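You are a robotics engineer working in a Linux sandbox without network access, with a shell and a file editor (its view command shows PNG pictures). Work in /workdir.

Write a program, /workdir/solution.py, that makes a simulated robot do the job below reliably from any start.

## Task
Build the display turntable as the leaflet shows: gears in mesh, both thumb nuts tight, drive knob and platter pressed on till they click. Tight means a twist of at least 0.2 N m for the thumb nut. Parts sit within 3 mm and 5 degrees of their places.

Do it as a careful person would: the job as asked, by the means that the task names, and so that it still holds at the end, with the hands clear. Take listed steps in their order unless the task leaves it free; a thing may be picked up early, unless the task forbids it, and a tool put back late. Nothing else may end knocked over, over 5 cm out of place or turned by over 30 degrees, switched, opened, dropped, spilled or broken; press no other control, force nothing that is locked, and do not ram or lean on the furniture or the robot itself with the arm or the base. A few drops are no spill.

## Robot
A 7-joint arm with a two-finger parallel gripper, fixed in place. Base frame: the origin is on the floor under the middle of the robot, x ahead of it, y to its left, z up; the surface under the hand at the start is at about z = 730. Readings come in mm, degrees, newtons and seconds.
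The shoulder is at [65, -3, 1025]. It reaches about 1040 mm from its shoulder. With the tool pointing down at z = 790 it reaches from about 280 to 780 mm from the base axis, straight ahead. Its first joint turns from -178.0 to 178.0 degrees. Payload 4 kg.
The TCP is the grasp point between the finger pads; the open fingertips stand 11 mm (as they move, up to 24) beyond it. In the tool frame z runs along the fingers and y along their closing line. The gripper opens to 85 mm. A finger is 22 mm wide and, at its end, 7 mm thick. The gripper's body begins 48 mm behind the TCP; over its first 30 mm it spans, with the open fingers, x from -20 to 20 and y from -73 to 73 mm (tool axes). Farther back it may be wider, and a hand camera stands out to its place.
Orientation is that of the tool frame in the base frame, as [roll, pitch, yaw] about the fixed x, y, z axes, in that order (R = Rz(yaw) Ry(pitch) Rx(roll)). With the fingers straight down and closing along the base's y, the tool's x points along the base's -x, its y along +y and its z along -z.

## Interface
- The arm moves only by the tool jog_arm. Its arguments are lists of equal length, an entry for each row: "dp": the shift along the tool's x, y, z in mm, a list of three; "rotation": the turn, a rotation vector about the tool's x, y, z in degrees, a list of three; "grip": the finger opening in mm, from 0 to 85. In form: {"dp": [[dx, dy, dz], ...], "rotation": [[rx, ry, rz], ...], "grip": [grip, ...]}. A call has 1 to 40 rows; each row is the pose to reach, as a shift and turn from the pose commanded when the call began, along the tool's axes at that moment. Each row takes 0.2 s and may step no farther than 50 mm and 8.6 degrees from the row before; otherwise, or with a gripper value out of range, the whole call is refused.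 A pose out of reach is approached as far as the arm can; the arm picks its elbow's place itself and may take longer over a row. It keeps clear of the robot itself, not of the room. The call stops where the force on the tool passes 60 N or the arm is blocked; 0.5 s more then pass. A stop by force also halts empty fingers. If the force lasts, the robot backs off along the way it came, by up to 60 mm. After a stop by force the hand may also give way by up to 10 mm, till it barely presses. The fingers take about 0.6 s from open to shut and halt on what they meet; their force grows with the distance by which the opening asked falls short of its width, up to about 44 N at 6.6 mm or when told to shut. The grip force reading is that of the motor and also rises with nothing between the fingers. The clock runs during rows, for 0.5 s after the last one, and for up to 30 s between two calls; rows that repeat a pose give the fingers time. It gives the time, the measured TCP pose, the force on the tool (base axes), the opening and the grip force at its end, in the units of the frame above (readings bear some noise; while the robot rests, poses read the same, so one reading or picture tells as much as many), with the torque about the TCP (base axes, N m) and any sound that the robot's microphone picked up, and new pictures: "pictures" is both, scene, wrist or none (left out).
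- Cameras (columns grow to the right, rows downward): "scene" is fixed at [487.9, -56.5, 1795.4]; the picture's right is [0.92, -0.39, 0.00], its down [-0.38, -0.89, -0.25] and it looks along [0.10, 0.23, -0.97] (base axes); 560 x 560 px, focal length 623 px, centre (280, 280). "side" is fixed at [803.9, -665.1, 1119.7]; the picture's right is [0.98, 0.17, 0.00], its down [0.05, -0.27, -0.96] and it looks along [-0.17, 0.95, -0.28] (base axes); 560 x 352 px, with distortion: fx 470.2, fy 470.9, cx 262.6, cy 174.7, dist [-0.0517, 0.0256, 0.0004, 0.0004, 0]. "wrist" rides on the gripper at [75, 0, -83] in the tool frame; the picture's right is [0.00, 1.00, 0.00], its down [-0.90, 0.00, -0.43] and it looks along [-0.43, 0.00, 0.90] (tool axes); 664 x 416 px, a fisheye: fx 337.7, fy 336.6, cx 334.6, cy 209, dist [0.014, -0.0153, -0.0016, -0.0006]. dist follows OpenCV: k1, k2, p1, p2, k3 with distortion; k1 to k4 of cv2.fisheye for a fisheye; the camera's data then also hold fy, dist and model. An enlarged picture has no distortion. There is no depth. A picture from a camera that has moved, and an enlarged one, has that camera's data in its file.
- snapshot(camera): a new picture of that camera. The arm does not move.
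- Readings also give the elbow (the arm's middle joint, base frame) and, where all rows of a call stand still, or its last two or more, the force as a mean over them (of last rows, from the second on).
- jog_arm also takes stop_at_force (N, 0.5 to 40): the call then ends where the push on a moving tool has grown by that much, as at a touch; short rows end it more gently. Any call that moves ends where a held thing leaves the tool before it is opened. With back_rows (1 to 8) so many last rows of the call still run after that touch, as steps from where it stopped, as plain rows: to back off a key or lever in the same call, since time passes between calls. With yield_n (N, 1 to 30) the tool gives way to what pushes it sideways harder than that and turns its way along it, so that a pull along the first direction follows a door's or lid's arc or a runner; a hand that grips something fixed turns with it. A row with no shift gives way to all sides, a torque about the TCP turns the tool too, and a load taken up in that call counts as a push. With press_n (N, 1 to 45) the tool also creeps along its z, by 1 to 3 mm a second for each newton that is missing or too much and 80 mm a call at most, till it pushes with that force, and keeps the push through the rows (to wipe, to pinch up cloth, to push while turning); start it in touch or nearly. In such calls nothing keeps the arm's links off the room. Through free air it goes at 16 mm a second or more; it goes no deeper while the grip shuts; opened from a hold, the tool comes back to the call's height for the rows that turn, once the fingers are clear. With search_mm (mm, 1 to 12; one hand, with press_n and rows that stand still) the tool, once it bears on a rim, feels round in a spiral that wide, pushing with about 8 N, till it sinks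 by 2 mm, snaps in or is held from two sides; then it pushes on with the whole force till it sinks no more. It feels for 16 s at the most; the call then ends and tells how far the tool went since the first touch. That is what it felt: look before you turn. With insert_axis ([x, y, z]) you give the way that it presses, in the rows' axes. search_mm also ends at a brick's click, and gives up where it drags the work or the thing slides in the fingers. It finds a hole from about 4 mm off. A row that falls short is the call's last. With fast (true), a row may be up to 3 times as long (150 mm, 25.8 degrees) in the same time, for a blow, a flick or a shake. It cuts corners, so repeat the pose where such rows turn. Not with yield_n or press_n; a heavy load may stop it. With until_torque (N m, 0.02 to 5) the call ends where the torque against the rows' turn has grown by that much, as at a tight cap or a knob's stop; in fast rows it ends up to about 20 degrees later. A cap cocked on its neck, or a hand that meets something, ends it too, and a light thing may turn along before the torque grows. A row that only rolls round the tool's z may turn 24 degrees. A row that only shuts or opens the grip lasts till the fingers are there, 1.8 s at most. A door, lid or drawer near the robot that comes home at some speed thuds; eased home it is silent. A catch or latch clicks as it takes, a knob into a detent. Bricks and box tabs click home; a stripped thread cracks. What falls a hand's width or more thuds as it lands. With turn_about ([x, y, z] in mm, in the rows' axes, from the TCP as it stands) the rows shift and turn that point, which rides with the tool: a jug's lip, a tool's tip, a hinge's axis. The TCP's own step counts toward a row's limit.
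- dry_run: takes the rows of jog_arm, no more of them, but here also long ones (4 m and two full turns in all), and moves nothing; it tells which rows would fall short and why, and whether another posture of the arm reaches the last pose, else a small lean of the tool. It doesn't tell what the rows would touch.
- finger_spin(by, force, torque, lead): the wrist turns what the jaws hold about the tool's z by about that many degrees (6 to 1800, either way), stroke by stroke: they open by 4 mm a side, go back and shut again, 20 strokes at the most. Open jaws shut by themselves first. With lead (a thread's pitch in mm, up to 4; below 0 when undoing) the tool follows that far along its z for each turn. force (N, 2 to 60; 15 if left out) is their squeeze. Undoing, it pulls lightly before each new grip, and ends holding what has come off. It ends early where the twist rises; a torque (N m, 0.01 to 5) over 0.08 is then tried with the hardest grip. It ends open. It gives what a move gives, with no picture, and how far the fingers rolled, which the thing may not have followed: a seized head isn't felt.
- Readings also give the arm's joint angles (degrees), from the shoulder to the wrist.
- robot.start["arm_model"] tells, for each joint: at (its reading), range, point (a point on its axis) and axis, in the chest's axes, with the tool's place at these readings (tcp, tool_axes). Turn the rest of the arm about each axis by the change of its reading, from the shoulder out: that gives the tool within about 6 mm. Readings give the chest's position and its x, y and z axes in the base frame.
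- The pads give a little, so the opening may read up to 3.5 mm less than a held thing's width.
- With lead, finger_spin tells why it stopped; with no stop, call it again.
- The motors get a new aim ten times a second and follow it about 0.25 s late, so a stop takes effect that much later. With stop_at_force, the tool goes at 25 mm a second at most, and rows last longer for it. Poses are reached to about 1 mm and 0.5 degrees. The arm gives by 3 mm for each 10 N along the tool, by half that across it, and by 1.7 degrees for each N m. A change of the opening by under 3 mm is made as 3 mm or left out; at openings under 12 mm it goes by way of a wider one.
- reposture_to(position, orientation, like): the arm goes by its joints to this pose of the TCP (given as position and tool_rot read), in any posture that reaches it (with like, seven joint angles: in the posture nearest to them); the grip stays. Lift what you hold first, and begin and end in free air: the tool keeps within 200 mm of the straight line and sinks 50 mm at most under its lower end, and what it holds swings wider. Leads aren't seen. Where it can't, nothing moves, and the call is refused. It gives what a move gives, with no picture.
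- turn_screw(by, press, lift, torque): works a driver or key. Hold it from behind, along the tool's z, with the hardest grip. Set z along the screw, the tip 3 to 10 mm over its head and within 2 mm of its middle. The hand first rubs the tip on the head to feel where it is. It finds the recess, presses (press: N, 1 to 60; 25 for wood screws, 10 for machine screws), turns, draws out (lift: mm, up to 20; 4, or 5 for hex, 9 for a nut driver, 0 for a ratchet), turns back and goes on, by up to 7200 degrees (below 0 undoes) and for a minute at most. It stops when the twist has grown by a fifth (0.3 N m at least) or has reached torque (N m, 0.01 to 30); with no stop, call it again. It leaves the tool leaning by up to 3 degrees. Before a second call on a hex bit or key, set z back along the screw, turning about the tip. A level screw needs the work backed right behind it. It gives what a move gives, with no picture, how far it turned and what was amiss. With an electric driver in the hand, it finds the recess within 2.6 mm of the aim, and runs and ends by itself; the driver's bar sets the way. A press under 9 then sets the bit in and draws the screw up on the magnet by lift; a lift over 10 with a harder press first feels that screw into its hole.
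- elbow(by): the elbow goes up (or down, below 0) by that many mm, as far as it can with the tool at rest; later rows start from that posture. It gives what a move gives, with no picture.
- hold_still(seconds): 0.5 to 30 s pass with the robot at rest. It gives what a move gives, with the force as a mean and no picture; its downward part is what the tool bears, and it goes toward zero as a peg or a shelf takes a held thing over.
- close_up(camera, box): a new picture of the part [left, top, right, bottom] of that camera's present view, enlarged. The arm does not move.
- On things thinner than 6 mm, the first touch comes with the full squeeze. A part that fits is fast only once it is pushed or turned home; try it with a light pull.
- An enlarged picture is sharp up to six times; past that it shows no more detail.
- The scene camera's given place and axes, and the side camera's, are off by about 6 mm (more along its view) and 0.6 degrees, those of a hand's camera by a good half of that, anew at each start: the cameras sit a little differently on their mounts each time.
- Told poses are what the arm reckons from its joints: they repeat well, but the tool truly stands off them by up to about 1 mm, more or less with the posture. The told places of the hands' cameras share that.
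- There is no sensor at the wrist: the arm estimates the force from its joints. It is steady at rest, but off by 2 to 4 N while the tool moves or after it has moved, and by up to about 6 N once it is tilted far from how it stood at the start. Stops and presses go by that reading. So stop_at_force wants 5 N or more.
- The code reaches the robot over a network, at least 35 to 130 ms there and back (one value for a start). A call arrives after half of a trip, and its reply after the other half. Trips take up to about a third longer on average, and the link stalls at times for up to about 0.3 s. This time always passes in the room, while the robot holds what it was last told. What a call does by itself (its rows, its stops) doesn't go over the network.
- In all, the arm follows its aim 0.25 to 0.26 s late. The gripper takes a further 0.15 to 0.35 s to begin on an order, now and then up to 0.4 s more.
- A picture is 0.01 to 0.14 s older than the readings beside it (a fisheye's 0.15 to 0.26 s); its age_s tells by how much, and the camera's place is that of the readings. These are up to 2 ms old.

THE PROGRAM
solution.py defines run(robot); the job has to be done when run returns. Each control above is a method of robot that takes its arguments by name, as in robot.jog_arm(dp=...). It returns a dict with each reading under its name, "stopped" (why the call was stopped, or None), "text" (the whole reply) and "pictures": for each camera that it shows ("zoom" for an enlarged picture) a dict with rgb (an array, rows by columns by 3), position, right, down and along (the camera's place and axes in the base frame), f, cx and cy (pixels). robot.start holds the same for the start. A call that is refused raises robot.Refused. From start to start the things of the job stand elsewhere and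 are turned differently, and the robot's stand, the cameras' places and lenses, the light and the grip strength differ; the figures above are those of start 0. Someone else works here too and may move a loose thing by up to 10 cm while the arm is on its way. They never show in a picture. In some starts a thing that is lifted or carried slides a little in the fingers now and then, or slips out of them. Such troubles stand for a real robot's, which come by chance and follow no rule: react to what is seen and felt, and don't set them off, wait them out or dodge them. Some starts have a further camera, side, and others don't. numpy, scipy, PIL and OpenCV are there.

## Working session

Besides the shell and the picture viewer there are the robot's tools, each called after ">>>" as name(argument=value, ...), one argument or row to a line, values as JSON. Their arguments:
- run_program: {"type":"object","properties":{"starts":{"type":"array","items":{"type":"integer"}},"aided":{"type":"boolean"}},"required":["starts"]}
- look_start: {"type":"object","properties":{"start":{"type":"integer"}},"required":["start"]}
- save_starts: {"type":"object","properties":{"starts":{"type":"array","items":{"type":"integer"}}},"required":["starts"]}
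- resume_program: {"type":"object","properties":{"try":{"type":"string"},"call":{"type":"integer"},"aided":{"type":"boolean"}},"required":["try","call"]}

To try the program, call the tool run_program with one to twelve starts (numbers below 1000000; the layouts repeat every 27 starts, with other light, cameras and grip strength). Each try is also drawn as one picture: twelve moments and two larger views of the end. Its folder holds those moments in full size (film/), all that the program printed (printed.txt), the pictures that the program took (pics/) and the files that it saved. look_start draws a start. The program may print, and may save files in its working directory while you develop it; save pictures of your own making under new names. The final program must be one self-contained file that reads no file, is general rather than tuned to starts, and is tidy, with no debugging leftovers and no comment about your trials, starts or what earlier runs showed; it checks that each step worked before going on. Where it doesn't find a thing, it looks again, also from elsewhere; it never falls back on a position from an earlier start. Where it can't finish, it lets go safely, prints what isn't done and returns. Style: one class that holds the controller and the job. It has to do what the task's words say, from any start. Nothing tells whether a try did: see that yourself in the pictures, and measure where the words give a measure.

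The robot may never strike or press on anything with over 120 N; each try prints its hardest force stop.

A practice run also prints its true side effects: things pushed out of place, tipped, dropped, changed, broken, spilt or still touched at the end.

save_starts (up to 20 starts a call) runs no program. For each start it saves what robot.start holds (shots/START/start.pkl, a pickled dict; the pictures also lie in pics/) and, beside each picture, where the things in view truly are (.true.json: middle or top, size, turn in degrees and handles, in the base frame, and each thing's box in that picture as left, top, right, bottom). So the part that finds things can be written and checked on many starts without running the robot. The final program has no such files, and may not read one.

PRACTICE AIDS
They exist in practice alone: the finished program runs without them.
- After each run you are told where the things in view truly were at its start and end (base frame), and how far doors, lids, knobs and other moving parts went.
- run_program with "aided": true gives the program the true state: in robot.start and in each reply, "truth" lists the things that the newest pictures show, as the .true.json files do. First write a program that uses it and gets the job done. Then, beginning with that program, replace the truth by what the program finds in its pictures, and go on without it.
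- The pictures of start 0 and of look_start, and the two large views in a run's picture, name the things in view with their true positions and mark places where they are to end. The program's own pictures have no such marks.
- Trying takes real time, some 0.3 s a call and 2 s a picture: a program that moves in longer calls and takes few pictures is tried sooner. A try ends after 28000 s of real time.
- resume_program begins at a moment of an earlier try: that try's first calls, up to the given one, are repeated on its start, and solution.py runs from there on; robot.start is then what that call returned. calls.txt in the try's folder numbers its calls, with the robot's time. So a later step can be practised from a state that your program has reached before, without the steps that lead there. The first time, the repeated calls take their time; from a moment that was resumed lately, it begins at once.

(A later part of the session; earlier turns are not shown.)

```bash
cd /workdir; cat dev/p2_vision.py dev/p3_find.py
```

```text
# ---------------------------------------------------------------- pictures


def make_view(picture, correction):
    """A picture with its camera; the correction is the error of the camera's told pose."""
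    told = np.eye(4)
    told[:3, :3] = Rotation.from_matrix(
        np.column_stack([picture['right'], picture['down'], picture['along']])).as_matrix()
    told[:3, 3] = picture['position']
    return SimpleNamespace(
        told=told, pose=told @ correction, rgb=picture['rgb'],
        smooth=cv2.GaussianBlur(picture['rgb'].astype(np.float32), (0, 0), 0.9),
        focal=np.array([picture['f'], picture.get('fy', picture['f'])]),
        centre=np.array([picture['cx'], picture['cy']]),
        model=picture.get('model'), dist=picture.get('dist'), screens=[])


def project(view, points):
    """Pixel positions of points; what is behind the camera falls far outside the picture."""
    local = carry(inverse(view.pose), points)
    flat, depth = local[..., :2], local[..., 2:]
    if view.model == 'fisheye':
        radius = np.maximum(norm(flat, axis=-1, keepdims=True), 1e-9)
        angle = np.arctan2(radius, depth)
        flat = flat / radius * angle * np.polyval([*view.dist[::-1], 1], np.minimum(angle, 1.4) ** 2)
    else:
        flat = flat / np.maximum(depth, 1e-3)
        if view.dist is not None:
            square = np.minimum((flat ** 2).sum(-1, keepdims=True), 1.5)
            flat = flat * (1 + view.dist[0] * square + view.dist[1] * square ** 2)
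    return np.clip(flat * view.focal + view.centre - 0.5, -3e4, 3e4)


def sample(image, pixels):
    """Values of the image at pixel positions, given as an array of rows by columns by two."""
    return cv2.remap(image, pixels.astype(np.float32), None, cv2.INTER_LINEAR, borderMode=cv2.BORDER_REPLICATE)


def in_sight(view, points, margin=4):
    """Tells for each point whether it is in the picture and behind none of the view's screens."""
    pixels = project(view, points)
    seen = ((pixels > margin) & (pixels < np.array(view.rgb.shape[1::-1]) - margin)).all(axis=-1)
    for body, pose in view.screens:
        seen[seen] = ~hidden_by(body, pose, points[seen], view.pose[:3, 3])
    return seen


def pixels_per_mm(view, point):
    return view.focal[0] / norm(point - view.pose[:3, 3])


def edges_from(body, eye):
    """Points, tangents and weights along the edges that the body shows to an eye, all in its own frame."""
    pieces = []
    for x, radius, z in body.rings:
        spokes = circle(1, int(np.clip(radius * 5, 20, 56)))
        pieces.append((spokes * radius + (x, 0, z), np.cross(UP, spokes), 1.0))
    lines = list(body.lines)
    for x, radius, z0, z1 in body.walls:
        toward = eye - (x, 0, 0)
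        spread = np.degrees(np.arccos(min(1.0, radius / max(norm(toward[:2]), 1e-6))))
        if spread > 45:
            for side in (-1, 1):
                foot = level(heading(toward) + side * spread) * radius + (x, 0, 0)
                lines.append((foot + UP * z0, foot + UP * z1, 1.0))
    for start, end, weight in lines:
        run = np.subtract(end, start)
        count = int(np.clip(norm(run) / 1.5, 5, 24))
        along = (np.arange(count)[:, None] + 1) / (count + 1)
        pieces.append((start + along * run, np.tile(unit(run), (count, 1)), weight))
    points, tangents = (np.vstack([piece[i] for piece in pieces]) for i in (0, 1))
    weights = np.concatenate([np.full(len(piece[0]), piece[2]) for piece in pieces])
    shown = ~hidden_by(body, np.eye(4), points, eye)
    return points[shown], tangents[shown], weights[shown]


def edge_points(view, body, pose):
    """Points along the body's edges that the view should show.

    Gives for each: its place in the body's frame and in the world, its weight, its pixel, the
    direction across the edge in the picture and in the world, and the pixels per mm that way.
    """
    local, tangent, weight = edges_from(body, carry(inverse(pose), view.pose[:3, 3]))
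    world = carry(pose, local)
    keep = in_sight(view, world)
    local, world, tangent = local[keep], world[keep], tangent[keep] @ pose[:3, :3].T
    across = unit(np.cross(world - view.pose[:3, 3], tangent))
    pixel = project(view, world)
    normal = unit(project(view, world + 0.1 * tangent) - pixel)[:, ::-1] * (1, -1)
    scale = ((project(view, world + 0.1 * across) - pixel) * normal).sum(1) / 0.1
    return SimpleNamespace(local=local, world=world, weight=weight[keep], pixel=pixel, across=across,
                           normal=normal * np.sign(scale)[:, None], scale=np.maximum(np.abs(scale), 1e-3),
                           count=len(local))


def match_edges(view, edges, reach):
    """Looks across each edge point for the picture's edge; gives its offset in mm and its strength."""
    width = max(2.0, reach * float(np.median(edges.scale)))
    steps = np.arange(-np.ceil(width) - 1, np.ceil(width) + 1.01, 0.5)
    line = edges.pixel[:, None] + edges.normal[:, None] * steps[:, None]
    sideways = edges.normal[:, None, ::-1] * (1, -1)
    colours = sum(sample(view.smooth, line + k * sideways) for k in (-1.5, 0, 1.5)) / 3
    slope = norm(colours[:, 2:] - colours[:, :-2], axis=2)
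    steps = steps[2:-2]
    left, middle, right = slope[:, :-2], slope[:, 1:-1], slope[:, 2:]
    merit = np.where((middle >= left) & (middle >= right), np.sqrt(middle) * np.exp(-0.8 * (steps / width) ** 2), 0)
    best = np.arange(edges.count), merit.argmax(axis=1)
    curve = np.minimum(left[best] - 2 * middle[best] + right[best], -1e-6)
    offset = steps[best[1]] + np.clip(0.25 * (left[best] - right[best]) / curve, -0.5, 0.5)
    return offset / edges.scale, np.where(merit[best] > 0, middle[best], 0)


def edge_map(image, blur):
    """The colour structure tensor (xx, xy, yy) of an image."""
    soft = cv2.GaussianBlur(image, (0, 0), blur)
    dx, dy = (cv2.Sobel(soft, cv2.CV_32F, *order) * (blur / 8) for order in ((1, 0), (0, 1)))
    return np.dstack([(dx * dx).sum(2), (dx * dy).sum(2), (dy * dy).sum(2)])


def edge_merit(tensor, nx, ny):
    """Between 0 and 1: how clearly there is an edge across the direction (nx, ny)."""
    across = tensor[..., 0] * nx * nx + 2 * tensor[..., 1] * nx * ny + tensor[..., 2] * ny * ny
    along = tensor[..., 0] + tensor[..., 2] - across
    clear = np.maximum(np.sqrt(np.maximum(across, 0)) - 1.5 * np.sqrt(np.maximum(along, 0)), 0)
    return clear / (clear + 4)


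def snap(view, body, poses, span, directions=((1, 0, 0), (0, 1, 0)), step=0.7):
    """The poses, each shifted by up to span along two directions to where its edges show best; the best first."""
    blur = round(max(1.0, 0.6 * step * pixels_per_mm(view, poses[0][:3, 3])), 1)
    maps = vars(view).setdefault('edge_maps', {})
    if blur not in maps:
        maps[blur] = edge_map(view.rgb.astype(np.float32), blur)
    ticks = np.arange(-round(span / step), round(span / step) + 1) * step
    grid = np.stack(np.meshgrid(ticks, ticks), axis=-1).reshape(-1, 2)
    directions = np.asarray(directions, float)
    rated = []
    for pose in poses:
        edges = edge_points(view, body, pose)
        if edges.count >= 12:
            pixels = project(view, edges.world[None] + (grid @ directions)[:, None])
            merit = (edge_merit(sample(maps[blur], pixels), *edges.normal.T) - 0.2) @ edges.weight
            rated.append((merit.max(), shifted(pose, grid[merit.argmax()] @ directions)))
    return [pose for _, pose in sorted(rated, key=lambda each: -each[0])] or poses


def fit(view, body, pose, slack, reaches=(1.5, 1.0, 0.6, 0.5)):
    """Moves the pose till the body's edges lie on the picture's.

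    slack: how far the pose may be off along and about its own x, y, z axes (0 holds it fixed).
    Gives the pose, its support (the share of edge points that meet an edge) and those points.
    """
    slack = np.asarray(slack, float)
    first, change = pose, np.zeros(6)
    for reach in (*reaches, None):
        edges = edge_points(view, body, pose)
        if edges.count < 20:
            return SimpleNamespace(pose=pose, support=0.0, count=edges.count)
        offset, strength = match_edges(view, edges, reach or reaches[-1])
        weight = edges.weight * np.clip((strength - 1.5) / 4, 0, 1)
        if reach is None:
            break
        across = edges.across @ pose[:3, :3]
        effect = np.hstack([across, np.radians(np.cross(edges.local, across))]) * slack
        softness = np.maximum(reach / 4, 0.35 / edges.scale)
        step = np.zeros(6)
        for _ in range(6):
            trust = weight / (1 + ((offset - effect @ step) / softness) ** 2) / (2 * softness) ** 2
            step = np.linalg.solve(effect.T @ (effect * trust[:, None]) + np.eye(6),
                                   effect.T @ (trust * offset) - change)
        change += step
        pose = first @ frame((change * slack)[:3], (change * slack)[3:])
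    met = (np.abs(offset) < np.maximum(0.25, 0.9 / edges.scale)) & (strength > 2.5)
    return SimpleNamespace(pose=pose, support=float(edges.weight @ met / edges.weight.sum()), count=edges.count,
                           local=edges.local, across=edges.across, weight=weight,
                           found=edges.world + edges.across * offset[:, None])


def tooth_phase(view, body, pose):
    """The heading of one of the gear's teeth and how clearly the teeth show."""
    spokes = circle(1, 16 * body.teeth)
    points = carry(pose, spokes * (1.25 * body.teeth + 0.3) + UP * 7)
    seen = in_sight(view, points) & ~hidden_by(body, pose, points, view.pose[:3, 3])
    if seen.sum() < 48:
        return 0.0, 0.0
    tint = sample(view.smooth, project(view, points[seen])[None])[0, :, 0]
    wave = (tint - tint.mean()) @ (spokes[seen] @ (1, 1j, 0)) ** body.teeth
    phase = heading(pose[:3, 0]) + np.degrees(np.angle(wave)) / body.teeth
    return phase, float(abs(wave) / seen.sum() / (tint.std() + 1))


def level_grid(pose, half, pitch):
    """Points spaced by pitch, as rows by columns, that reach half (x, y) each way in the pose's plane."""
    x, y = np.meshgrid(*(np.arange(-round(side / pitch), round(side / pitch) + 1) * pitch for side in half))
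    return carry(pose, np.dstack([x, y, np.zeros_like(x)]))


def colour_is(name, rgb):
    """Tells for each pixel whether it may be of that colour, whatever the light."""
    red, green, blue = channels = np.moveaxis(np.asarray(rgb, float) + 5, -1, 0)
    most, least = channels.max(axis=0), channels.min(axis=0)
    greenish = green > 1.15 * red
    return {'mat': (green > 1.22 * red) & (green < 1.38 * blue) & (blue < 1.2 * green),
            'white': (least > 70) & (most < 1.38 * least) & ~greenish,
            'yellow': (red < 1.6 * green) & ((green > 1.3 * blue) | (green > 245)) & ~greenish,
            'red': red > 1.35 * green,
            'blue': (blue > 1.25 * red) & (blue > 1.15 * green),
            'dark': (most < 185) & (most < 1.45 * least) & ~greenish,
            'plate': (most < 200) & (most < 1.5 * least) & (green < 1.22 * red),
            'wood': (red > 1.2 * blue) & (red < 1.6 * green),
            'metal': (red > 0.75 * most) & (red < 1.7 * green)}[name]


def find_mat(view, height):
    """The pose of the cutting mat, or None if too little of it shows."""
    points = level_grid(upright((400, 0, height)), (1000, 1200), 3.0)
    green = colour_is('mat', sample(view.smooth, project(view, points))) & in_sight(view, points)
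    green = cv2.morphologyEx(green.astype(np.uint8), cv2.MORPH_OPEN, np.ones((5, 5), np.uint8))
    _, labels, stats, _ = cv2.connectedComponentsWithStats(green)
    patches = points[(green > 0) & (stats[labels, cv2.CC_STAT_AREA] > 600)]
    if not len(patches):
        return None
    middle, size, yaw = cv2.minAreaRect(patches[:, :2].astype(np.float32))
    if np.abs(np.sort(size)[::-1] - 2 * MAT_HALF).max() > 25:
        return None
    yaw += 90 * (size[0] < size[1])
    return upright((*middle, height), heading(middle) - 90 + wrap(yaw - heading(middle) + 90, 180))


def find_leaflet(view, guess, span):
    """The leaflet's fit within span of the guess."""
    poses = [guess @ upright((0, 0, 0), yaw) for yaw in np.linspace(-1, 1, 9) * span / 12]
    pose = snap(view, LEAFLET_EDGES, poses, span, guess[:3, :2].T, step=span / 30)[0]
    return fit(view, LEAFLET_EDGES, pose, (5, 5, 0, 0, 0, 1), (5, 4, 3))


def fit_base(view, body, guess, span, yaws):
    """The base's fit within span of the guess, turned by any of the yaws; the camera's height may be off."""
    poses = [guess @ upright((0, 0, z), yaw) for z in range(-18, 19, 6) for yaw in yaws]
    pose = snap(view, body, poses, span, step=1.0)[0]
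    return fit(view, body, pose, (5, 5, 10, 0.3, 0.3, 1), (3, 2, 1.5, 1, 0.6, 0.5))


def attitudes_of(body, fallen):
    """The ways the body stands, and lies if it may have fallen over, with its middle over the origin."""
    standing = [upright((0, 0, 0), yaw) for yaw in (np.arange(0, 360, 2.5) if body.lines else (0,))]
    lying = [upright((0, 0, 0), yaw) @ frame(rotation=(0, tilt, 0))
             for tilt in (body.topples if fallen else ()) for yaw in (range(0, 360, 10) if tilt < 180 else (0,))]
    return standing + [shifted(pose, -middle_of(body, pose) * (1, 1, 0) - UP * lowest(body, pose)) for pose in lying]


def spot(view, body, ground, half, fallen=False):
    """The poses on the ground, within half (x, y) of its origin, where the body's edges and colour show best.

    Gives pairs of merit and pose, the best first.
    """
    pitch, storey = 2.5 if body.lines else 1.0, 2 if fallen else 1
    rim = int(max(body.radius, body.height) / pitch) + 2
    points = level_grid(ground, np.add(half, rim * pitch), pitch)
    blur = 0.5 * pitch * pixels_per_mm(view, ground[:3, 3])
    image = cv2.GaussianBlur(view.rgb.astype(np.float32), (0, 0), max(blur, 0.5))
    places = points[rim:-rim, rim:-rim]
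    rows, columns = places.shape[:2]

    @cache
    def layer(z):
        """The picture laid on the plane at that height: its edges in eight directions, then the body's colour."""
        flat = sample(image, project(view, points + UP * z))
        tensor = edge_map(flat, 1.0)
        return ([edge_merit(tensor, *level(22.5 * k)[:2].astype(np.float32)) for k in range(8)]
                + [colour_is(body.colour, flat).astype(np.float32)])

    def mean_over(marks, maps):
        cells = np.rint(marks / (pitch, pitch, storey)).astype(int) + (rim, rim, 0)
        picks = np.unique(cells // (2, 2, 1), axis=0, return_index=True)[1]
        return sum(layer(storey * z)[k][y:y + rows, x:x + columns]
                   for (x, y, z), k in zip(cells[picks], maps[picks])) / len(picks)

    attitudes, merits = attitudes_of(body, fallen), []
    for attitude in attitudes:
        marks, tangents, _ = edges_from(body, carry(inverse(attitude), UP * 1e4))
        tangents = tangents @ attitude[:3, :3].T
        across = np.rint(np.angle(tangents @ (1j, -1, 0), deg=True) / 22.5).astype(int) % 8
        merits.append(mean_over(carry(attitude, marks), across)
                      + 0.3 * mean_over(carry(attitude, body.core), np.full(len(body.core), 8)) - 0.3)
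    best, which = np.max(merits, axis=0), np.argmax(merits, axis=0)
    peaks = (best == cv2.dilate(best, np.ones((15, 15), np.uint8))) & (best > 0.05)
    return [(best[peaks][i], upright(places[peaks][i], heading(ground[:3, 0])) @ attitudes[which[peaks][i]])
            for i in np.argsort(-best[peaks])]


def colour_share(view, body, pose):
    """The share of the body's core that the view shows in its colour."""
    points = carry(pose, body.core)
    return (colour_is(body.colour, sample(view.smooth, project(view, points)[None])[0]) & in_sight(view, points)).mean()


def likeness(view, body, seen):
    """Between 0 and 1: how well the fitted part is borne out by its colour, its edges and its teeth."""
    if colour_share(view, body, seen.pose) < 0.4:
        return 0.0
    if body.teeth and tilt_of(seen.pose) < 45:
        return min(1.0, 0.5 * seen.support + tooth_phase(view, body, seen.pose)[1])
    return seen.support ** 2 if body.lines else seen.support


def best_fit(view, body, poses, span, directions=((1, 0, 0), (0, 1, 0))):
    """The best fit near any of the poses; it tilts or lifts a standing part only if that fits clearly better."""
    turn = 1 if body.lines else 0
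    yaws = np.linspace(-1, 1, 5) * span / 8 if body.lines else (0,)
    free, fits = ((3, 3, 3, 4, 4, turn), (3, 2, 1.5, 1, 0.6, 0.5)), []
    for pose in poses:
        turned = [pose @ upright((0, 0, 0), yaw) for yaw in yaws]
        pose = snap(view, body, turned, span, directions, max(0.5, span / 24))[0]
        fits.append(fit(view, body, pose, *(((3, 3, 0.4, 0, 0, turn),) if tilt_of(pose) < 12 else free)))
    best = max(fits, key=lambda seen: (seen.support - 0.4) * seen.count)
    freer = fit(view, body, best.pose, *free)
    return freer if freer.support > best.support + 0.04 else best


def cap(half_angle, count):
    """Rotation vectors that tip the vertical to directions spread evenly within half_angle of it."""
    tilts = np.degrees(np.arccos(1 - np.arange(count) / count * (1 - np.cos(np.radians(half_angle)))))
    return [level(137.5 * k) * tilt for k, tilt in enumerate(tilts)]


def tumbled_poses(view, body, guess, span):
    """The likeliest poses of a part that lies anyhow, also on top of things, within span of where the guess shows."""
    sight, across = unit(view.pose[:3, 3] - middle_of(body, guess)), view.pose[:3, :2].T

    def variants(pose, turns, lifts):
        middle = middle_of(body, pose)
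        return [frame(middle + sight * lift, turn) @ shifted(pose, -middle) for turn in turns for lift in lifts]

    start = upright(middle_of(body, guess) - UP * body.height / 2, heading(guess[:3, 0]))
    rough = variants(start, cap(180 if body.topples else 35, 140), (-18, 0, 18))
    unlike, poses = [], []
    for pose in snap(view, body, rough, span, across, span / 8):
        if all(pose[:3, 2] @ other[:3, 2] < (0.85 if body.topples else 0.99) for other in unlike):
            unlike.append(pose)
    for pose in unlike[:8]:
        for spread, lift in ((18, 9), (7, 4)):
            turns = [pose[:3, :3] @ turn for turn in cap(spread if body.topples else spread / 3, 14)]
            pose = snap(view, body, variants(pose, turns, (-lift, 0, lift)), spread / 4, across, spread / 16)[0]
        poses.append(fit(view, body, pose, (5, 5, 5, 5, 5, 1 if body.lines else 0), (3, 2, 1.5, 1, 0.6)).pose)
    return poses


def resting_poses(body, pose, mat):
    """The ways a part can rest about there: as it is, on the mat, beside it, or tipped over its edge."""
    if tilt_of(pose) > 25 or pose[2, 3] > mat[2, 3] + 6:
        return [pose]
    flat = upright((*pose[:2, 3], mat[2, 3]), heading(pose[:3, 0]))
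    on_mat = carry(inverse(mat), flat[:3, 3])[:2]
    beyond = np.abs(on_mat) - MAT_HALF
    if beyond.max() < -12:
        return [flat]
    outward = mat[:3, beyond.argmax()] * np.sign(on_mat[beyond.argmax()])
    tilts = np.degrees(np.arctan(MAT_THICKNESS / body.radius / np.array([1.0, 1.35, 1.8])))
    return [flat, shifted(flat, -UP * MAT_THICKNESS)] + [
        frame(flat[:3, 3] - UP * 0.5, np.cross(UP, outward) * tilt) @ upright((0, 0, 0), heading(pose[:3, 0]))
        for tilt in tilts]


def solve_camera(sightings, base):
    """The camera correction and the level base pose that explain all sightings, and the error left."""
    def misses(unknown):
        correction = frame(unknown[:3], unknown[3:6])
        pose = shifted(base @ upright((0, 0, 0), unknown[9]), unknown[6:9])
        errors = []
        for view, seen in sightings:
            moved = view.told @ correction @ inverse(view.pose)
            miss = ((carry(pose, seen.local) - carry(moved, seen.found)) * seen.across).sum(1)
            errors.append(miss * np.sqrt(seen.weight))
        return errors

    prior = 0.3 / np.array([4, 4, 8, 0.4, 0.4, 0.4])
    unknown = np.zeros(10)
    for softness in (5.0, 0.3):
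        unknown = least_squares(lambda u: np.concatenate(misses(u) + [u[:6] * prior]), unknown,
                                loss='soft_l1', f_scale=softness).x
    error = max(np.median(np.abs(miss[seen.weight > 0.5])) for miss, (_, seen) in zip(misses(unknown), sightings))
    return frame(unknown[:3], unknown[3:6]), shifted(base @ upright((0, 0, 0), unknown[9]), unknown[6:9]), error
```

```bash
cd /workdir; sed -n 1,440p dev/p4_robot.py
```

```text
# ---------------------------------------------------------------- the robot and the job

FLY_HEIGHT = 78.0
ATTEMPTS = 7
NUT_TWIST, LEAST_NUT_TWIST = 0.4, 0.25
MOST_PUSH = 42.0
SURVEY_PLACES = ((-230, -120), (230, -120), (-290, 90), (290, 90), (0, -180))
SURVEY_VIEWS = ((270, 0), (220, 70), (320, -70))


class TurntableBuilder:
    """Drives the robot, keeps track of where things are and builds the turntable.

    Whatever goes wrong in a step raises RuntimeError; the step then starts over from what is seen.
    """

    def __init__(self, robot):
        self.robot = robot
        self.clicked = False
        self.read(robot.start)
        self.aim = self.tool.copy()
        self.grip = 85.0
        self.lenses = dict(robot.start['pictures'])
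        self.corrections = {'wrist': np.eye(4), 'scene': np.eye(4)}
        model = robot.start['arm_model']
        shoulder, elbow, wrist = (np.array(model['point'][i]) for i in (1, 3, 5))
        self.shoulder = np.array([*model['point'][0][:2], shoulder[2]]) + robot.start['chest position']
        self.upper_arm, self.forearm = norm(elbow - shoulder), norm(wrist - elbow)
        self.arm_length, self.hand_length = self.upper_arm + self.forearm, norm(wrist - model['tcp'])
        self.mat = self.leaflet = self.base = self.held = None
        self.loose = []
        self.lost_at = {}
        self.fitted = []
        self.done = []

    # ------------------------------------------------------------ moving

    def read(self, reply):
        self.reply = reply
        self.tool = frame(reply['position'])
        self.tool[:3, :3] = Rotation.from_euler('xyz', reply['tool_rot'], degrees=True).as_matrix()
        self.clicked |= bool(re.search(r'heard:.*(snap|click)', reply.get('text') or ''))
        return reply

    def jog(self, poses, grip=None, **options):
        """Runs the tool through the poses, a row each; tells whether it got through unstopped."""
        self.grip = self.grip if grip is None else float(np.clip(grip, 0, 85))
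        through = True
        for first in range(0, len(poses), 40):
            rows = [inverse(self.aim) @ pose for pose in poses[first:first + 40]]
            reply = self.read(self.robot.jog_arm(
                dp=[row[:3, 3].tolist() for row in rows], rotation=[rotation_of(row).tolist() for row in rows],
                grip=[self.grip] * len(rows), **options))
            through = not reply['stopped'] and 'out of reach' not in reply['text']
            self.aim = self.aim @ rows[-1] if through else self.tool.copy()
            if not through:
                break
        if self.held is not None and self.reply['opening'] < self.held.width - 6:
            kind, self.held, self.grip = self.held.kind, None, 85.0
            self.lost_at[kind] = self.tool[:3, 3]
            raise RuntimeError(f'the {kind} has slipped out of the fingers')
        return through

    def bearing(self, point):
        return heading(point - self.shoulder)

    def roll_of(self, pose):
        """The hand's yaw against the arm's plane, which is about the last joint's angle."""
        return wrap(yaw_and_lean(pose)[0] - self.bearing(pose[:3, 3]))

    def path(self, start, goals, step=35.0, unwind=False):
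        """Poses along straight legs; with unwind the hand turns the way round that its last joint allows."""
        joints = self.reply['joint angles']
        roll = joints[6] + joints[4] * np.cos(np.radians(joints[5]))
        roll += wrap(self.roll_of(start) - roll)
        state = np.r_[start[:3, 3], self.bearing(start[:3, 3]) + roll, yaw_and_lean(start)[1]]
        poses = []
        for goal in goals:
            end = np.r_[goal[:3, 3], self.bearing(goal[:3, 3]) + self.roll_of(goal), yaw_and_lean(goal)[1]]
            change = end - state
            if not unwind:
                change[3] = wrap(change[3])
            count = int(np.ceil(max(norm(change[:3]) / step, (abs(change[3]) + norm(change[4:])) / 7, 0.5)))
            for share in np.arange(1, count + 1) / count:
                between = state + change * share
                poses.append(hand_pose(between[:3], between[3], between[4:]))
            state = state + change
        return poses

    def line_to(self, goal, step=20.0, rest=2, unwind=False, **options):
        return self.jog(self.path(self.aim, [goal], step, unwind) + [goal] * rest, **options)

    def feel_to(self, goal, step):
        """Goes towards the goal till it meets something; tells whether it got there."""
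        return self.line_to(goal, step, stop_at_force=9)

        self.jog([self.aim] * 3, grip=opening)

    def reach_to(self, pose):
        """The vector from the shoulder to the wrist when the tool is at the pose."""
        return carry(pose, (0, 0, -self.hand_length)) - self.shoulder

    def reachable(self, pose, spare=8.0):
        """Tells whether the arm, with its elbow up and its wrist not bent backwards, gets the tool to the pose."""
        reach = self.reach_to(pose)
        span = norm(reach)
        if not 235 < span < self.arm_length - spare or abs(self.roll_of(pose)) > 155:
            return False
        dip = np.arccos((span ** 2 + self.forearm ** 2 - self.upper_arm ** 2) / (2 * span * self.forearm))
        forearm = Rotation.from_euler('ZY', [np.arctan2(reach[1], reach[0]), np.arccos(reach[2] / span) + dip])
        twist, bend, roll = (forearm.inv() * Rotation.from_matrix(pose[:3, :3])).as_euler('ZYZ', degrees=True)
        return (bend < 112 and bend * np.cos(np.radians(twist)) > -5
                and abs(wrap(roll + 180 * (abs(twist) < 90))) < 160)

    def obstacles(self, but=None):
        """The shapes and poses of all that stands about, but for a loose part or the base."""
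        found = [(SHAPES[thing.kind], thing.pose) for thing in self.loose if thing is not but]
        if self.base is not None and but is not self.base:
            found.append((assembly(self.fitted), self.base))
        if self.leaflet is not None:
            found += [(LEAFLET_SOLIDS, self.leaflet @ frame(rotation=(-LEAFLET_LEAN, 0, 0))), (ROOM, self.mat)]
        return found

    def balls(self, opening, cargo=True):
        """The hand and what it holds as balls (x, y, z, radius) in the tool frame."""
        if self.held is None or not cargo:
            return hand_balls(opening)
        hull = SHAPES[self.held.kind].hull
        points = carry(self.held.pose, np.vstack([hull, hull[::2] * (0.5, 0.5, 1)]))
        return np.vstack([hand_balls(opening), np.c_[points, np.ones(len(points))]])

    def clearance(self, poses, opening, but=None, cargo=True, ground=True):
        """The least gap between the obstacles and the hand and forearm at these poses."""
        balls = self.balls(opening, cargo)
        wrists = np.array([carry(pose, (0, 0, -self.hand_length)) for pose in poses])
        points = np.vstack([carry(pose, balls[:, :3]) for pose in poses]
                           + [wrists + unit(self.shoulder - wrists) * (1, 1, 0) * along for along in (70, 140, 210)])
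        radii = np.r_[np.tile(balls[:, 3], len(poses)), np.full(3 * len(poses), 50.0)]
        gaps = [distance_to(body, pose, points) - radii for body, pose in self.obstacles(but)]
        if ground:
            gaps.append((points[:, 2] - radii - self.mat[2, 3])[radii > 8])
        return min(gap.min() for gap in gaps)

    def aloft(self, pose):
        """The pose, raised if need be so that hand and cargo pass over all that stands on the mat."""
        balls = self.balls(self.grip)
        bottom = (carry(pose, balls[:, :3])[:, 2] - balls[:, 3]).min()
        height = max(FLY_HEIGHT, assembly(self.fitted).height + 12)
        return shifted(pose, UP * max(0.0, self.mat[2, 3] + height - bottom))

    def route(self, start, end, opening):
        """The poses of the freest way between two poses aloft."""
        best = None
        for back, up in ((0, 0), (0, 40), (60, 0), (60, 40), (120, 20), (180, 40), (240, 60)):
            for shares in ((0, 1), (1, 0), (1, 1)) if back else ((1, 1),):
                detour = [shifted(pose, UP * up - self.mat[:3, 1] * back * share)
                          for pose, share in zip((start, end), shares)]
                poses = self.path(start, detour + [end] if back or up else [end], 18 if self.held else 35, True)
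                spans = norm([self.reach_to(pose) for pose in poses], axis=1)
                merit = min(self.clearance(poses, opening), 14) - 0.01 * (back + up)
                merit -= 30 * (spans.max() > self.arm_length - 2 or spans.min() < 228)
                if best is None or merit > best[0]:
                    best = merit, poses
            if best[0] > 11:
                break
        if best[0] < 0:
            raise RuntimeError('there is no free way for the hand')
        return best[1]

    def travel(self, goal, grip=None):
        """Takes the hand up, across by a free route and down to the goal."""
        if abs(self.reply['joint angles'][2]) > 35 and abs(self.reply['joint angles'][5]) > 20:
            self.read(self.robot.elbow(by=300))
            self.aim = self.tool.copy()
        opening = max(self.reply['opening'], self.grip if grip is None else grip)
        start, end = self.aloft(self.aim), self.aloft(goal)
        rise = self.path(self.aim, [start], 15) if start[2, 3] > self.aim[2, 3] + 0.1 else []
        sink = self.path(end, [goal], 20) if end[2, 3] > goal[2, 3] + 0.1 else []
        if not self.jog(rise + self.route(start, end, opening) + sink + [goal] * 3, grip):
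            raise RuntimeError('the arm has not got where it was sent')
        error = inverse(self.aim) @ self.tool
        if norm(error[:3, 3]) > 0.7 or norm(rotation_of(error)) > 0.4:
            self.aim = self.tool.copy()

    def stand_aside(self, bearing):
        """Swings the hand, high and close to the robot, round to the bearing."""
        now, roll = self.bearing(self.aim[:3, 3]), np.clip(self.roll_of(self.aim), -120, 120)
        bearings = np.linspace(now, bearing, 2 + int(abs(bearing - now) / 20))
        goals = [hand_pose(self.shoulder + level(each) * 380 + UP * 20, each + roll) for each in bearings]
        self.jog(self.path(self.aim, goals, unwind=True) + goals[-1:] * 2)

    # ------------------------------------------------------------ looking

    def view_of(self, picture, camera, but):
        """The picture with all that may hide things in it."""
        view = make_view(picture, self.corrections[camera])
        view.screens = self.obstacles(but) + [(hand_shape(self.reply['opening']), self.tool)]
        if self.held is not None and but is not self.held:
            view.screens.append((SHAPES[self.held.kind], self.tool @ self.held.pose))
        return view

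    def snapshot(self, camera='wrist', but=None):
        return self.view_of(self.robot.snapshot(camera=camera)['pictures'][camera], camera, but)

    def close_up(self, point, radius, camera='wrist', but=None):
        """An enlarged view of what lies within the radius of the point."""
        wide = make_view(self.lenses[camera], self.corrections[camera])
        if camera == 'wrist':
            wide.pose = self.tool @ CAMERA_POSE @ self.corrections[camera]
        size = np.array(wide.rgb.shape[1::-1])
        half = max(radius * pixels_per_mm(wide, point), size[0] / 12)
        centre = np.clip(project(wide, point), 20, size - 20)
        box = np.r_[np.maximum(centre - half, 0), np.minimum(centre + half, size)]
        reply = self.robot.close_up(camera=camera, box=[int(edge) for edge in box])
        return self.view_of(reply['pictures']['zoom'], camera, but)

    def go_and_face(self, point, distance, yaw, lean=(0, 0, 0)):
        """Puts the wrist camera at that distance from the point, as near as it can to that attitude.

        Tells whether there was a place for it.
        """
        bearing = self.bearing(point)
        options = sorted((abs(tilt) + abs(twist) / 2, tilt, twist)
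                         for tilt in range(-20, 61, 10) for twist in (0, -25, 25, -50, 50))
        for _, tilt, twist in options:
            pose = hand_pose((0, 0, 0), yaw + twist, lean + lean_towards(bearing, tilt))
            pose = shifted(pose, point - carry(pose @ CAMERA_POSE, (0, -0.22 * distance, 0.975 * distance)))
            if self.reachable(pose) and self.clearance([pose], 85) > 25:
                self.travel(pose)
                return True
        return False

    def get_bearings(self):
        """Finds the mat, the leaflet and the base; if need be with the arm out of the scene camera's way."""
        camera = self.lenses['scene']
        sight = np.array(camera['along'])
        ahead = self.bearing(camera['position'] + sight * (BENCH_TOP - camera['position'][2]) / sight[2])
        side = 1 if self.bearing(self.tool[:3, 3]) > ahead else -1
        for aside in (None, 60 * side, -60 * side, 0):
            if aside is not None:
                self.stand_aside(ahead + aside)
            if aside == 0:
                self.line_to(hand_pose(self.aim[:3, 3] + UP * 120, ahead, lean_towards(ahead, 45)), unwind=True)
            if self.find_bench('wrist' if aside == 0 else 'scene') and self.calibrate():
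                return
        raise LookupError('the mat, the leaflet and the base are not to be made out')

    def find_bench(self, camera):
        """Tells whether the camera shows the mat, the leaflet and the base."""
        self.leaflet = self.base = None
        view = self.snapshot(camera)
        self.mat = find_mat(view, BENCH_TOP + MAT_THICKNESS)
        if self.mat is None:
            return False
        leaflet = find_leaflet(view, self.mat @ frame((0, 40, 0)), 90)
        self.note('bench', self.mat, leaflet)
        self.leaflet = leaflet.pose
        return leaflet.support > 0.4 and self.find_base(camera, self.mat, MAT_HALF)

    def find_base(self, camera, ground, half):
        """Looks for the base within half (x, y) of the ground pose; tells whether it is there."""
        body, wide = assembly(self.fitted), self.snapshot(camera, self.base)
        places = (pose for _, pose in spot(wide, body, ground, half)
                  if in_sight(wide, carry(pose, body.core)).mean() > 0.6)
        for pose in islice(places, 4):
            view = self.close_up(carry(pose, UP * 20), 150, camera, self.base)
            seen = fit_base(view, body, pose, 10, (-2.5, -1.2, 0, 1.2, 2.5, 177.5, 178.8, 180, 181.2, 182.5))
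            self.note('find base', camera, seen)
            if seen.support > (0.5 if self.fitted else 0.7):
                self.base = upright((*seen.pose[:2, 3], ground[2, 3]), heading(seen.pose[:3, 0]))
                return True
        return False

    def facing(self):
        """The heading square to the base that points away from the robot."""
        bearing = self.bearing(self.base[:3, 3])
        return bearing + wrap(heading(self.base[:3, 1]) - bearing, 180)

    def calibrate(self):
        """Measures the wrist camera's error and the base's pose from views of the base; tells whether they agree."""
        body, guess, sightings, misses = assembly([]), self.base, [], 0
        for turn, tilt in ((0, 0), (0, 25), (60, 25), (100, 0), (0, -25), (-60, -25), (-100, 0)):
            middle = carry(self.base, UP * 20)
            if misses < 2 and self.go_and_face(middle, 240, self.facing() + turn,
                                               lean_towards(self.bearing(middle) + 90, tilt)):
                view = self.close_up(middle, 150, but=self.base)
                seen = fit_base(view, body, self.base, *((16, (0,)) if sightings else (36, (0, -1.2, 1.2))))
                self.note('calibration view', turn, tilt, seen)
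                misses += seen.support < 0.75
                if seen.support >= 0.75:
                    self.base = upright((*seen.pose[:2, 3], guess[2, 3]), heading(seen.pose[:3, 0]))
                    sightings.append((view, seen))
        if len(sightings) < 4:
            return False
        correction, base, error = solve_camera(sightings, self.base)
        self.note('calibrated', correction, rotation_of(correction), base, error)
        if error < 0.5:
            self.corrections['wrist'], self.base = correction, base
            self.mat, self.leaflet = (shifted(pose, base[:3, 3] - guess[:3, 3]) for pose in (self.mat, self.leaflet))
        return error < 0.5

    def measure_leaflet(self):
        """Measures the leaflet with the wrist camera, so that the hand can work close beside it."""
        foot = self.leaflet[:3, 3]
        if self.go_and_face(foot, 300, heading(self.leaflet[:3, 1]), lean_towards(self.bearing(foot), 20)):
            view = self.snapshot()
            view.screens = view.screens[-1:]
            seen = find_leaflet(view, self.leaflet, 24)
            self.note('leaflet', seen)
            if seen.support > 0.4:
                self.leaflet = seen.pose

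    def measure_base(self, step):
        """Measures the base about the step's place; gives that view."""
        body = assembly(self.fitted)
        whole = step.kind == 'bridge bar'
        view = self.close_up(carry(self.base, (step.x, 0, 25)), 140 if whole else 75, but=self.base)
        seen = fit(view, body, snap(view, body, [self.base], 3)[0], (3, 3, 0, 0, 0, 1 if whole else 0.05))
        self.note('base', seen)
        if seen.support > 0.45:
            self.base = seen.pose
            view.screens.append((body, self.base))
            return view
        for turn in (0, 70, -70):
            if (self.go_and_face(self.base[:3, 3], 300, self.facing() + turn)
                    and self.find_base('wrist', self.base, (130, 130))):
                raise RuntimeError('the base has been moved')
        raise RuntimeError('the base is not to be seen')

    def measure_part(self, kind, poses, span, but=None, anyhow=False):
        """Measures a part in a close-up; gives its pose, or None if it is not within span of the poses.

        With anyhow, every other attitude is tried as well. A gear's pose has a tooth on its x axis.
        """
        body = SHAPES[kind]
        view = self.close_up(middle_of(body, poses[0]), body.radius + body.height / 3 + span + 6, but=but)
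        seen = best_fit(view, body, poses, span)
        if anyhow:
            seen = best_fit(view, body, [seen.pose] + tumbled_poses(view, body, poses[0], span), 2)
        self.note('part', kind, seen, colour_share(view, body, seen.pose), likeness(view, body, seen))
        if likeness(view, body, seen) < 0.66:
            return None
        if body.teeth and tilt_of(seen.pose) < 45:
            phase = tooth_phase(view, body, seen.pose)[0]
            return seen.pose @ upright((0, 0, 0), wrap(phase - heading(seen.pose[:3, 0]), 360 / body.teeth))
        return seen.pose

    def measure_held(self):
        """Measures how the part sits in the fingers."""
        body = SHAPES[self.held.kind]
        pose = self.tool @ self.held.pose
        if body.lines:
            view = self.close_up(carry(self.tool, (35, 0, 22)), 85)
        else:
            view = self.close_up(middle_of(body, pose), body.radius + body.height / 3 + 14)
        view.screens = [(hand_shape(self.held.width), self.tool)]
        seen = best_fit(view, body, [shifted(pose, -UP * slide) for slide in (0, 3, 6, 9)], 2, self.tool[:3, :2].T)
        self.note('held', self.held.kind, seen, inverse(self.tool) @ seen.pose, self.held.pose)
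        if seen.support < 0.55:
            raise RuntimeError(f'the {self.held.kind} is not to be made out in the fingers')
        self.held.pose = inverse(self.tool) @ seen.pose

    def missing(self, kind):
        """How many parts of the kind are neither built in, nor in the hand, nor known to lie somewhere."""
        return sum(step.kind == kind for step in STEPS) - sum(
            thing is not None and thing.kind == kind for thing in self.fitted + self.loose + [self.held])

    def is_vacant(self, body, pose):
        """Tells whether nothing known stands where the part is thought to be."""
        inner = carry(pose, 0.6 * body.hull + 0.4 * body.hull.mean(axis=0))
        return min(distance_to(*obstacle, inner).min() for obstacle in self.obstacles()) > 0.5

    def is_at_rest(self, body, pose):
        """Tells whether the part, so posed, bears on the mat or on something known."""
        hull = carry(pose, body.hull)
        gaps = [distance_to(*obstacle, hull).min() for obstacle in self.obstacles()]
        return self.is_vacant(body, pose) and -6 < min(*gaps, hull[:, 2].min() - self.mat[2, 3]) < 4

    def likely_places(self, view, body, grounds, fallen=False):
        """The free places on the grounds, each a pose and a reach, that look most like the part."""
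        found = [each for ground in grounds for each in spot(view, body, *ground, fallen)]
        pixels = []
        for _, pose in sorted(found, key=lambda each: -each[0]):
            pixel = project(view, middle_of(body, pose))
            if (all(norm(pixel - other) > 12 for other in pixels)
                    and colour_share(view, body, pose) > 0.4 and self.is_vacant(body, pose)):
                pixels.append(pixel)
                yield pose

    def note_standing(self, view, kind, ground):
        """Notes each new part of the kind that the view shows on the ground and that a close-up bears out."""
        body = SHAPES[kind]
        for rank, pose in enumerate(islice(self.likely_places(view, body, [ground]), 4)):
            seen = best_fit(view, body, resting_poses(body, pose, self.mat), 5)
            if likeness(view, body, seen) < (0.35 if self.missing(kind) and body.teeth and not rank else 0.55):
                continue
            self.note('candidate', kind, seen, likeness(view, body, seen))
            poses = [seen.pose] + resting_poses(body, seen.pose, self.mat)
            pose = self.measure_part(kind, poses + [flipped(body, seen.pose)] * (180 in body.topples), 4)
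            if pose is None or not self.is_vacant(body, pose):
                continue
            if not self.missing(kind):
                self.forget(min((thing for thing in self.loose if thing.kind == kind),
                                key=lambda thing: norm(thing.pose[:3, 3] - pose[:3, 3])))
            self.loose.append(SimpleNamespace(kind=kind, pose=pose))
            if not self.missing(kind):
                return

    def note_fallen(self, view, kind, ground):
        """Notes a part of the kind that lies anyhow, also on top of things, if views from two sides agree on it."""
        body, (centre, half) = SHAPES[kind], ground
        grounds = [ground, (shifted(centre, UP * PLATE_TOP), half)]
        if norm((centre - self.base)[:2, 3]) < 250:
            grounds += [(self.base @ frame(UP * z), (135, 65)) for z in (26, 46)]
        poses = [self.measure_part(kind, [pose], 14, anyhow=True)
                 for pose in islice(self.likely_places(view, body, grounds, True), 4)]
        for pose, turn in product([pose for pose in poses if pose is not None], (60, -60)):
            middle = middle_of(body, pose)
            if self.go_and_face(middle, 190, self.bearing(middle) + turn, lean_towards(self.bearing(middle) + turn, 10)):
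                again = self.measure_part(kind, [pose], 10, anyhow=True)
                if again is not None and norm(middle_of(body, again) - middle) < 12 and self.is_at_rest(body, again):
                    self.loose.append(SimpleNamespace(kind=kind, pose=again))
                    return

    def look_around(self, centre, half, kinds, dropped=None):
        """Looks for parts of these kinds within half of the centre; the dropped kind may lie anyhow."""
        view = self.snapshot()
        ground = upright((*centre[:2], self.mat[2, 3]), heading(self.mat[:3, 0])), (half, half)
        for kind in kinds:
            self.note_standing(view, kind, ground)
        if dropped and self.missing(dropped):
            self.note_fallen(view, dropped, ground)

    def forget(self, thing):
        self.loose = [other for other in self.loose if other is not thing]

    def lose(self, thing):
        """Gives up what was known of the part, but for where to begin looking for it."""
        self.forget(thing)
```

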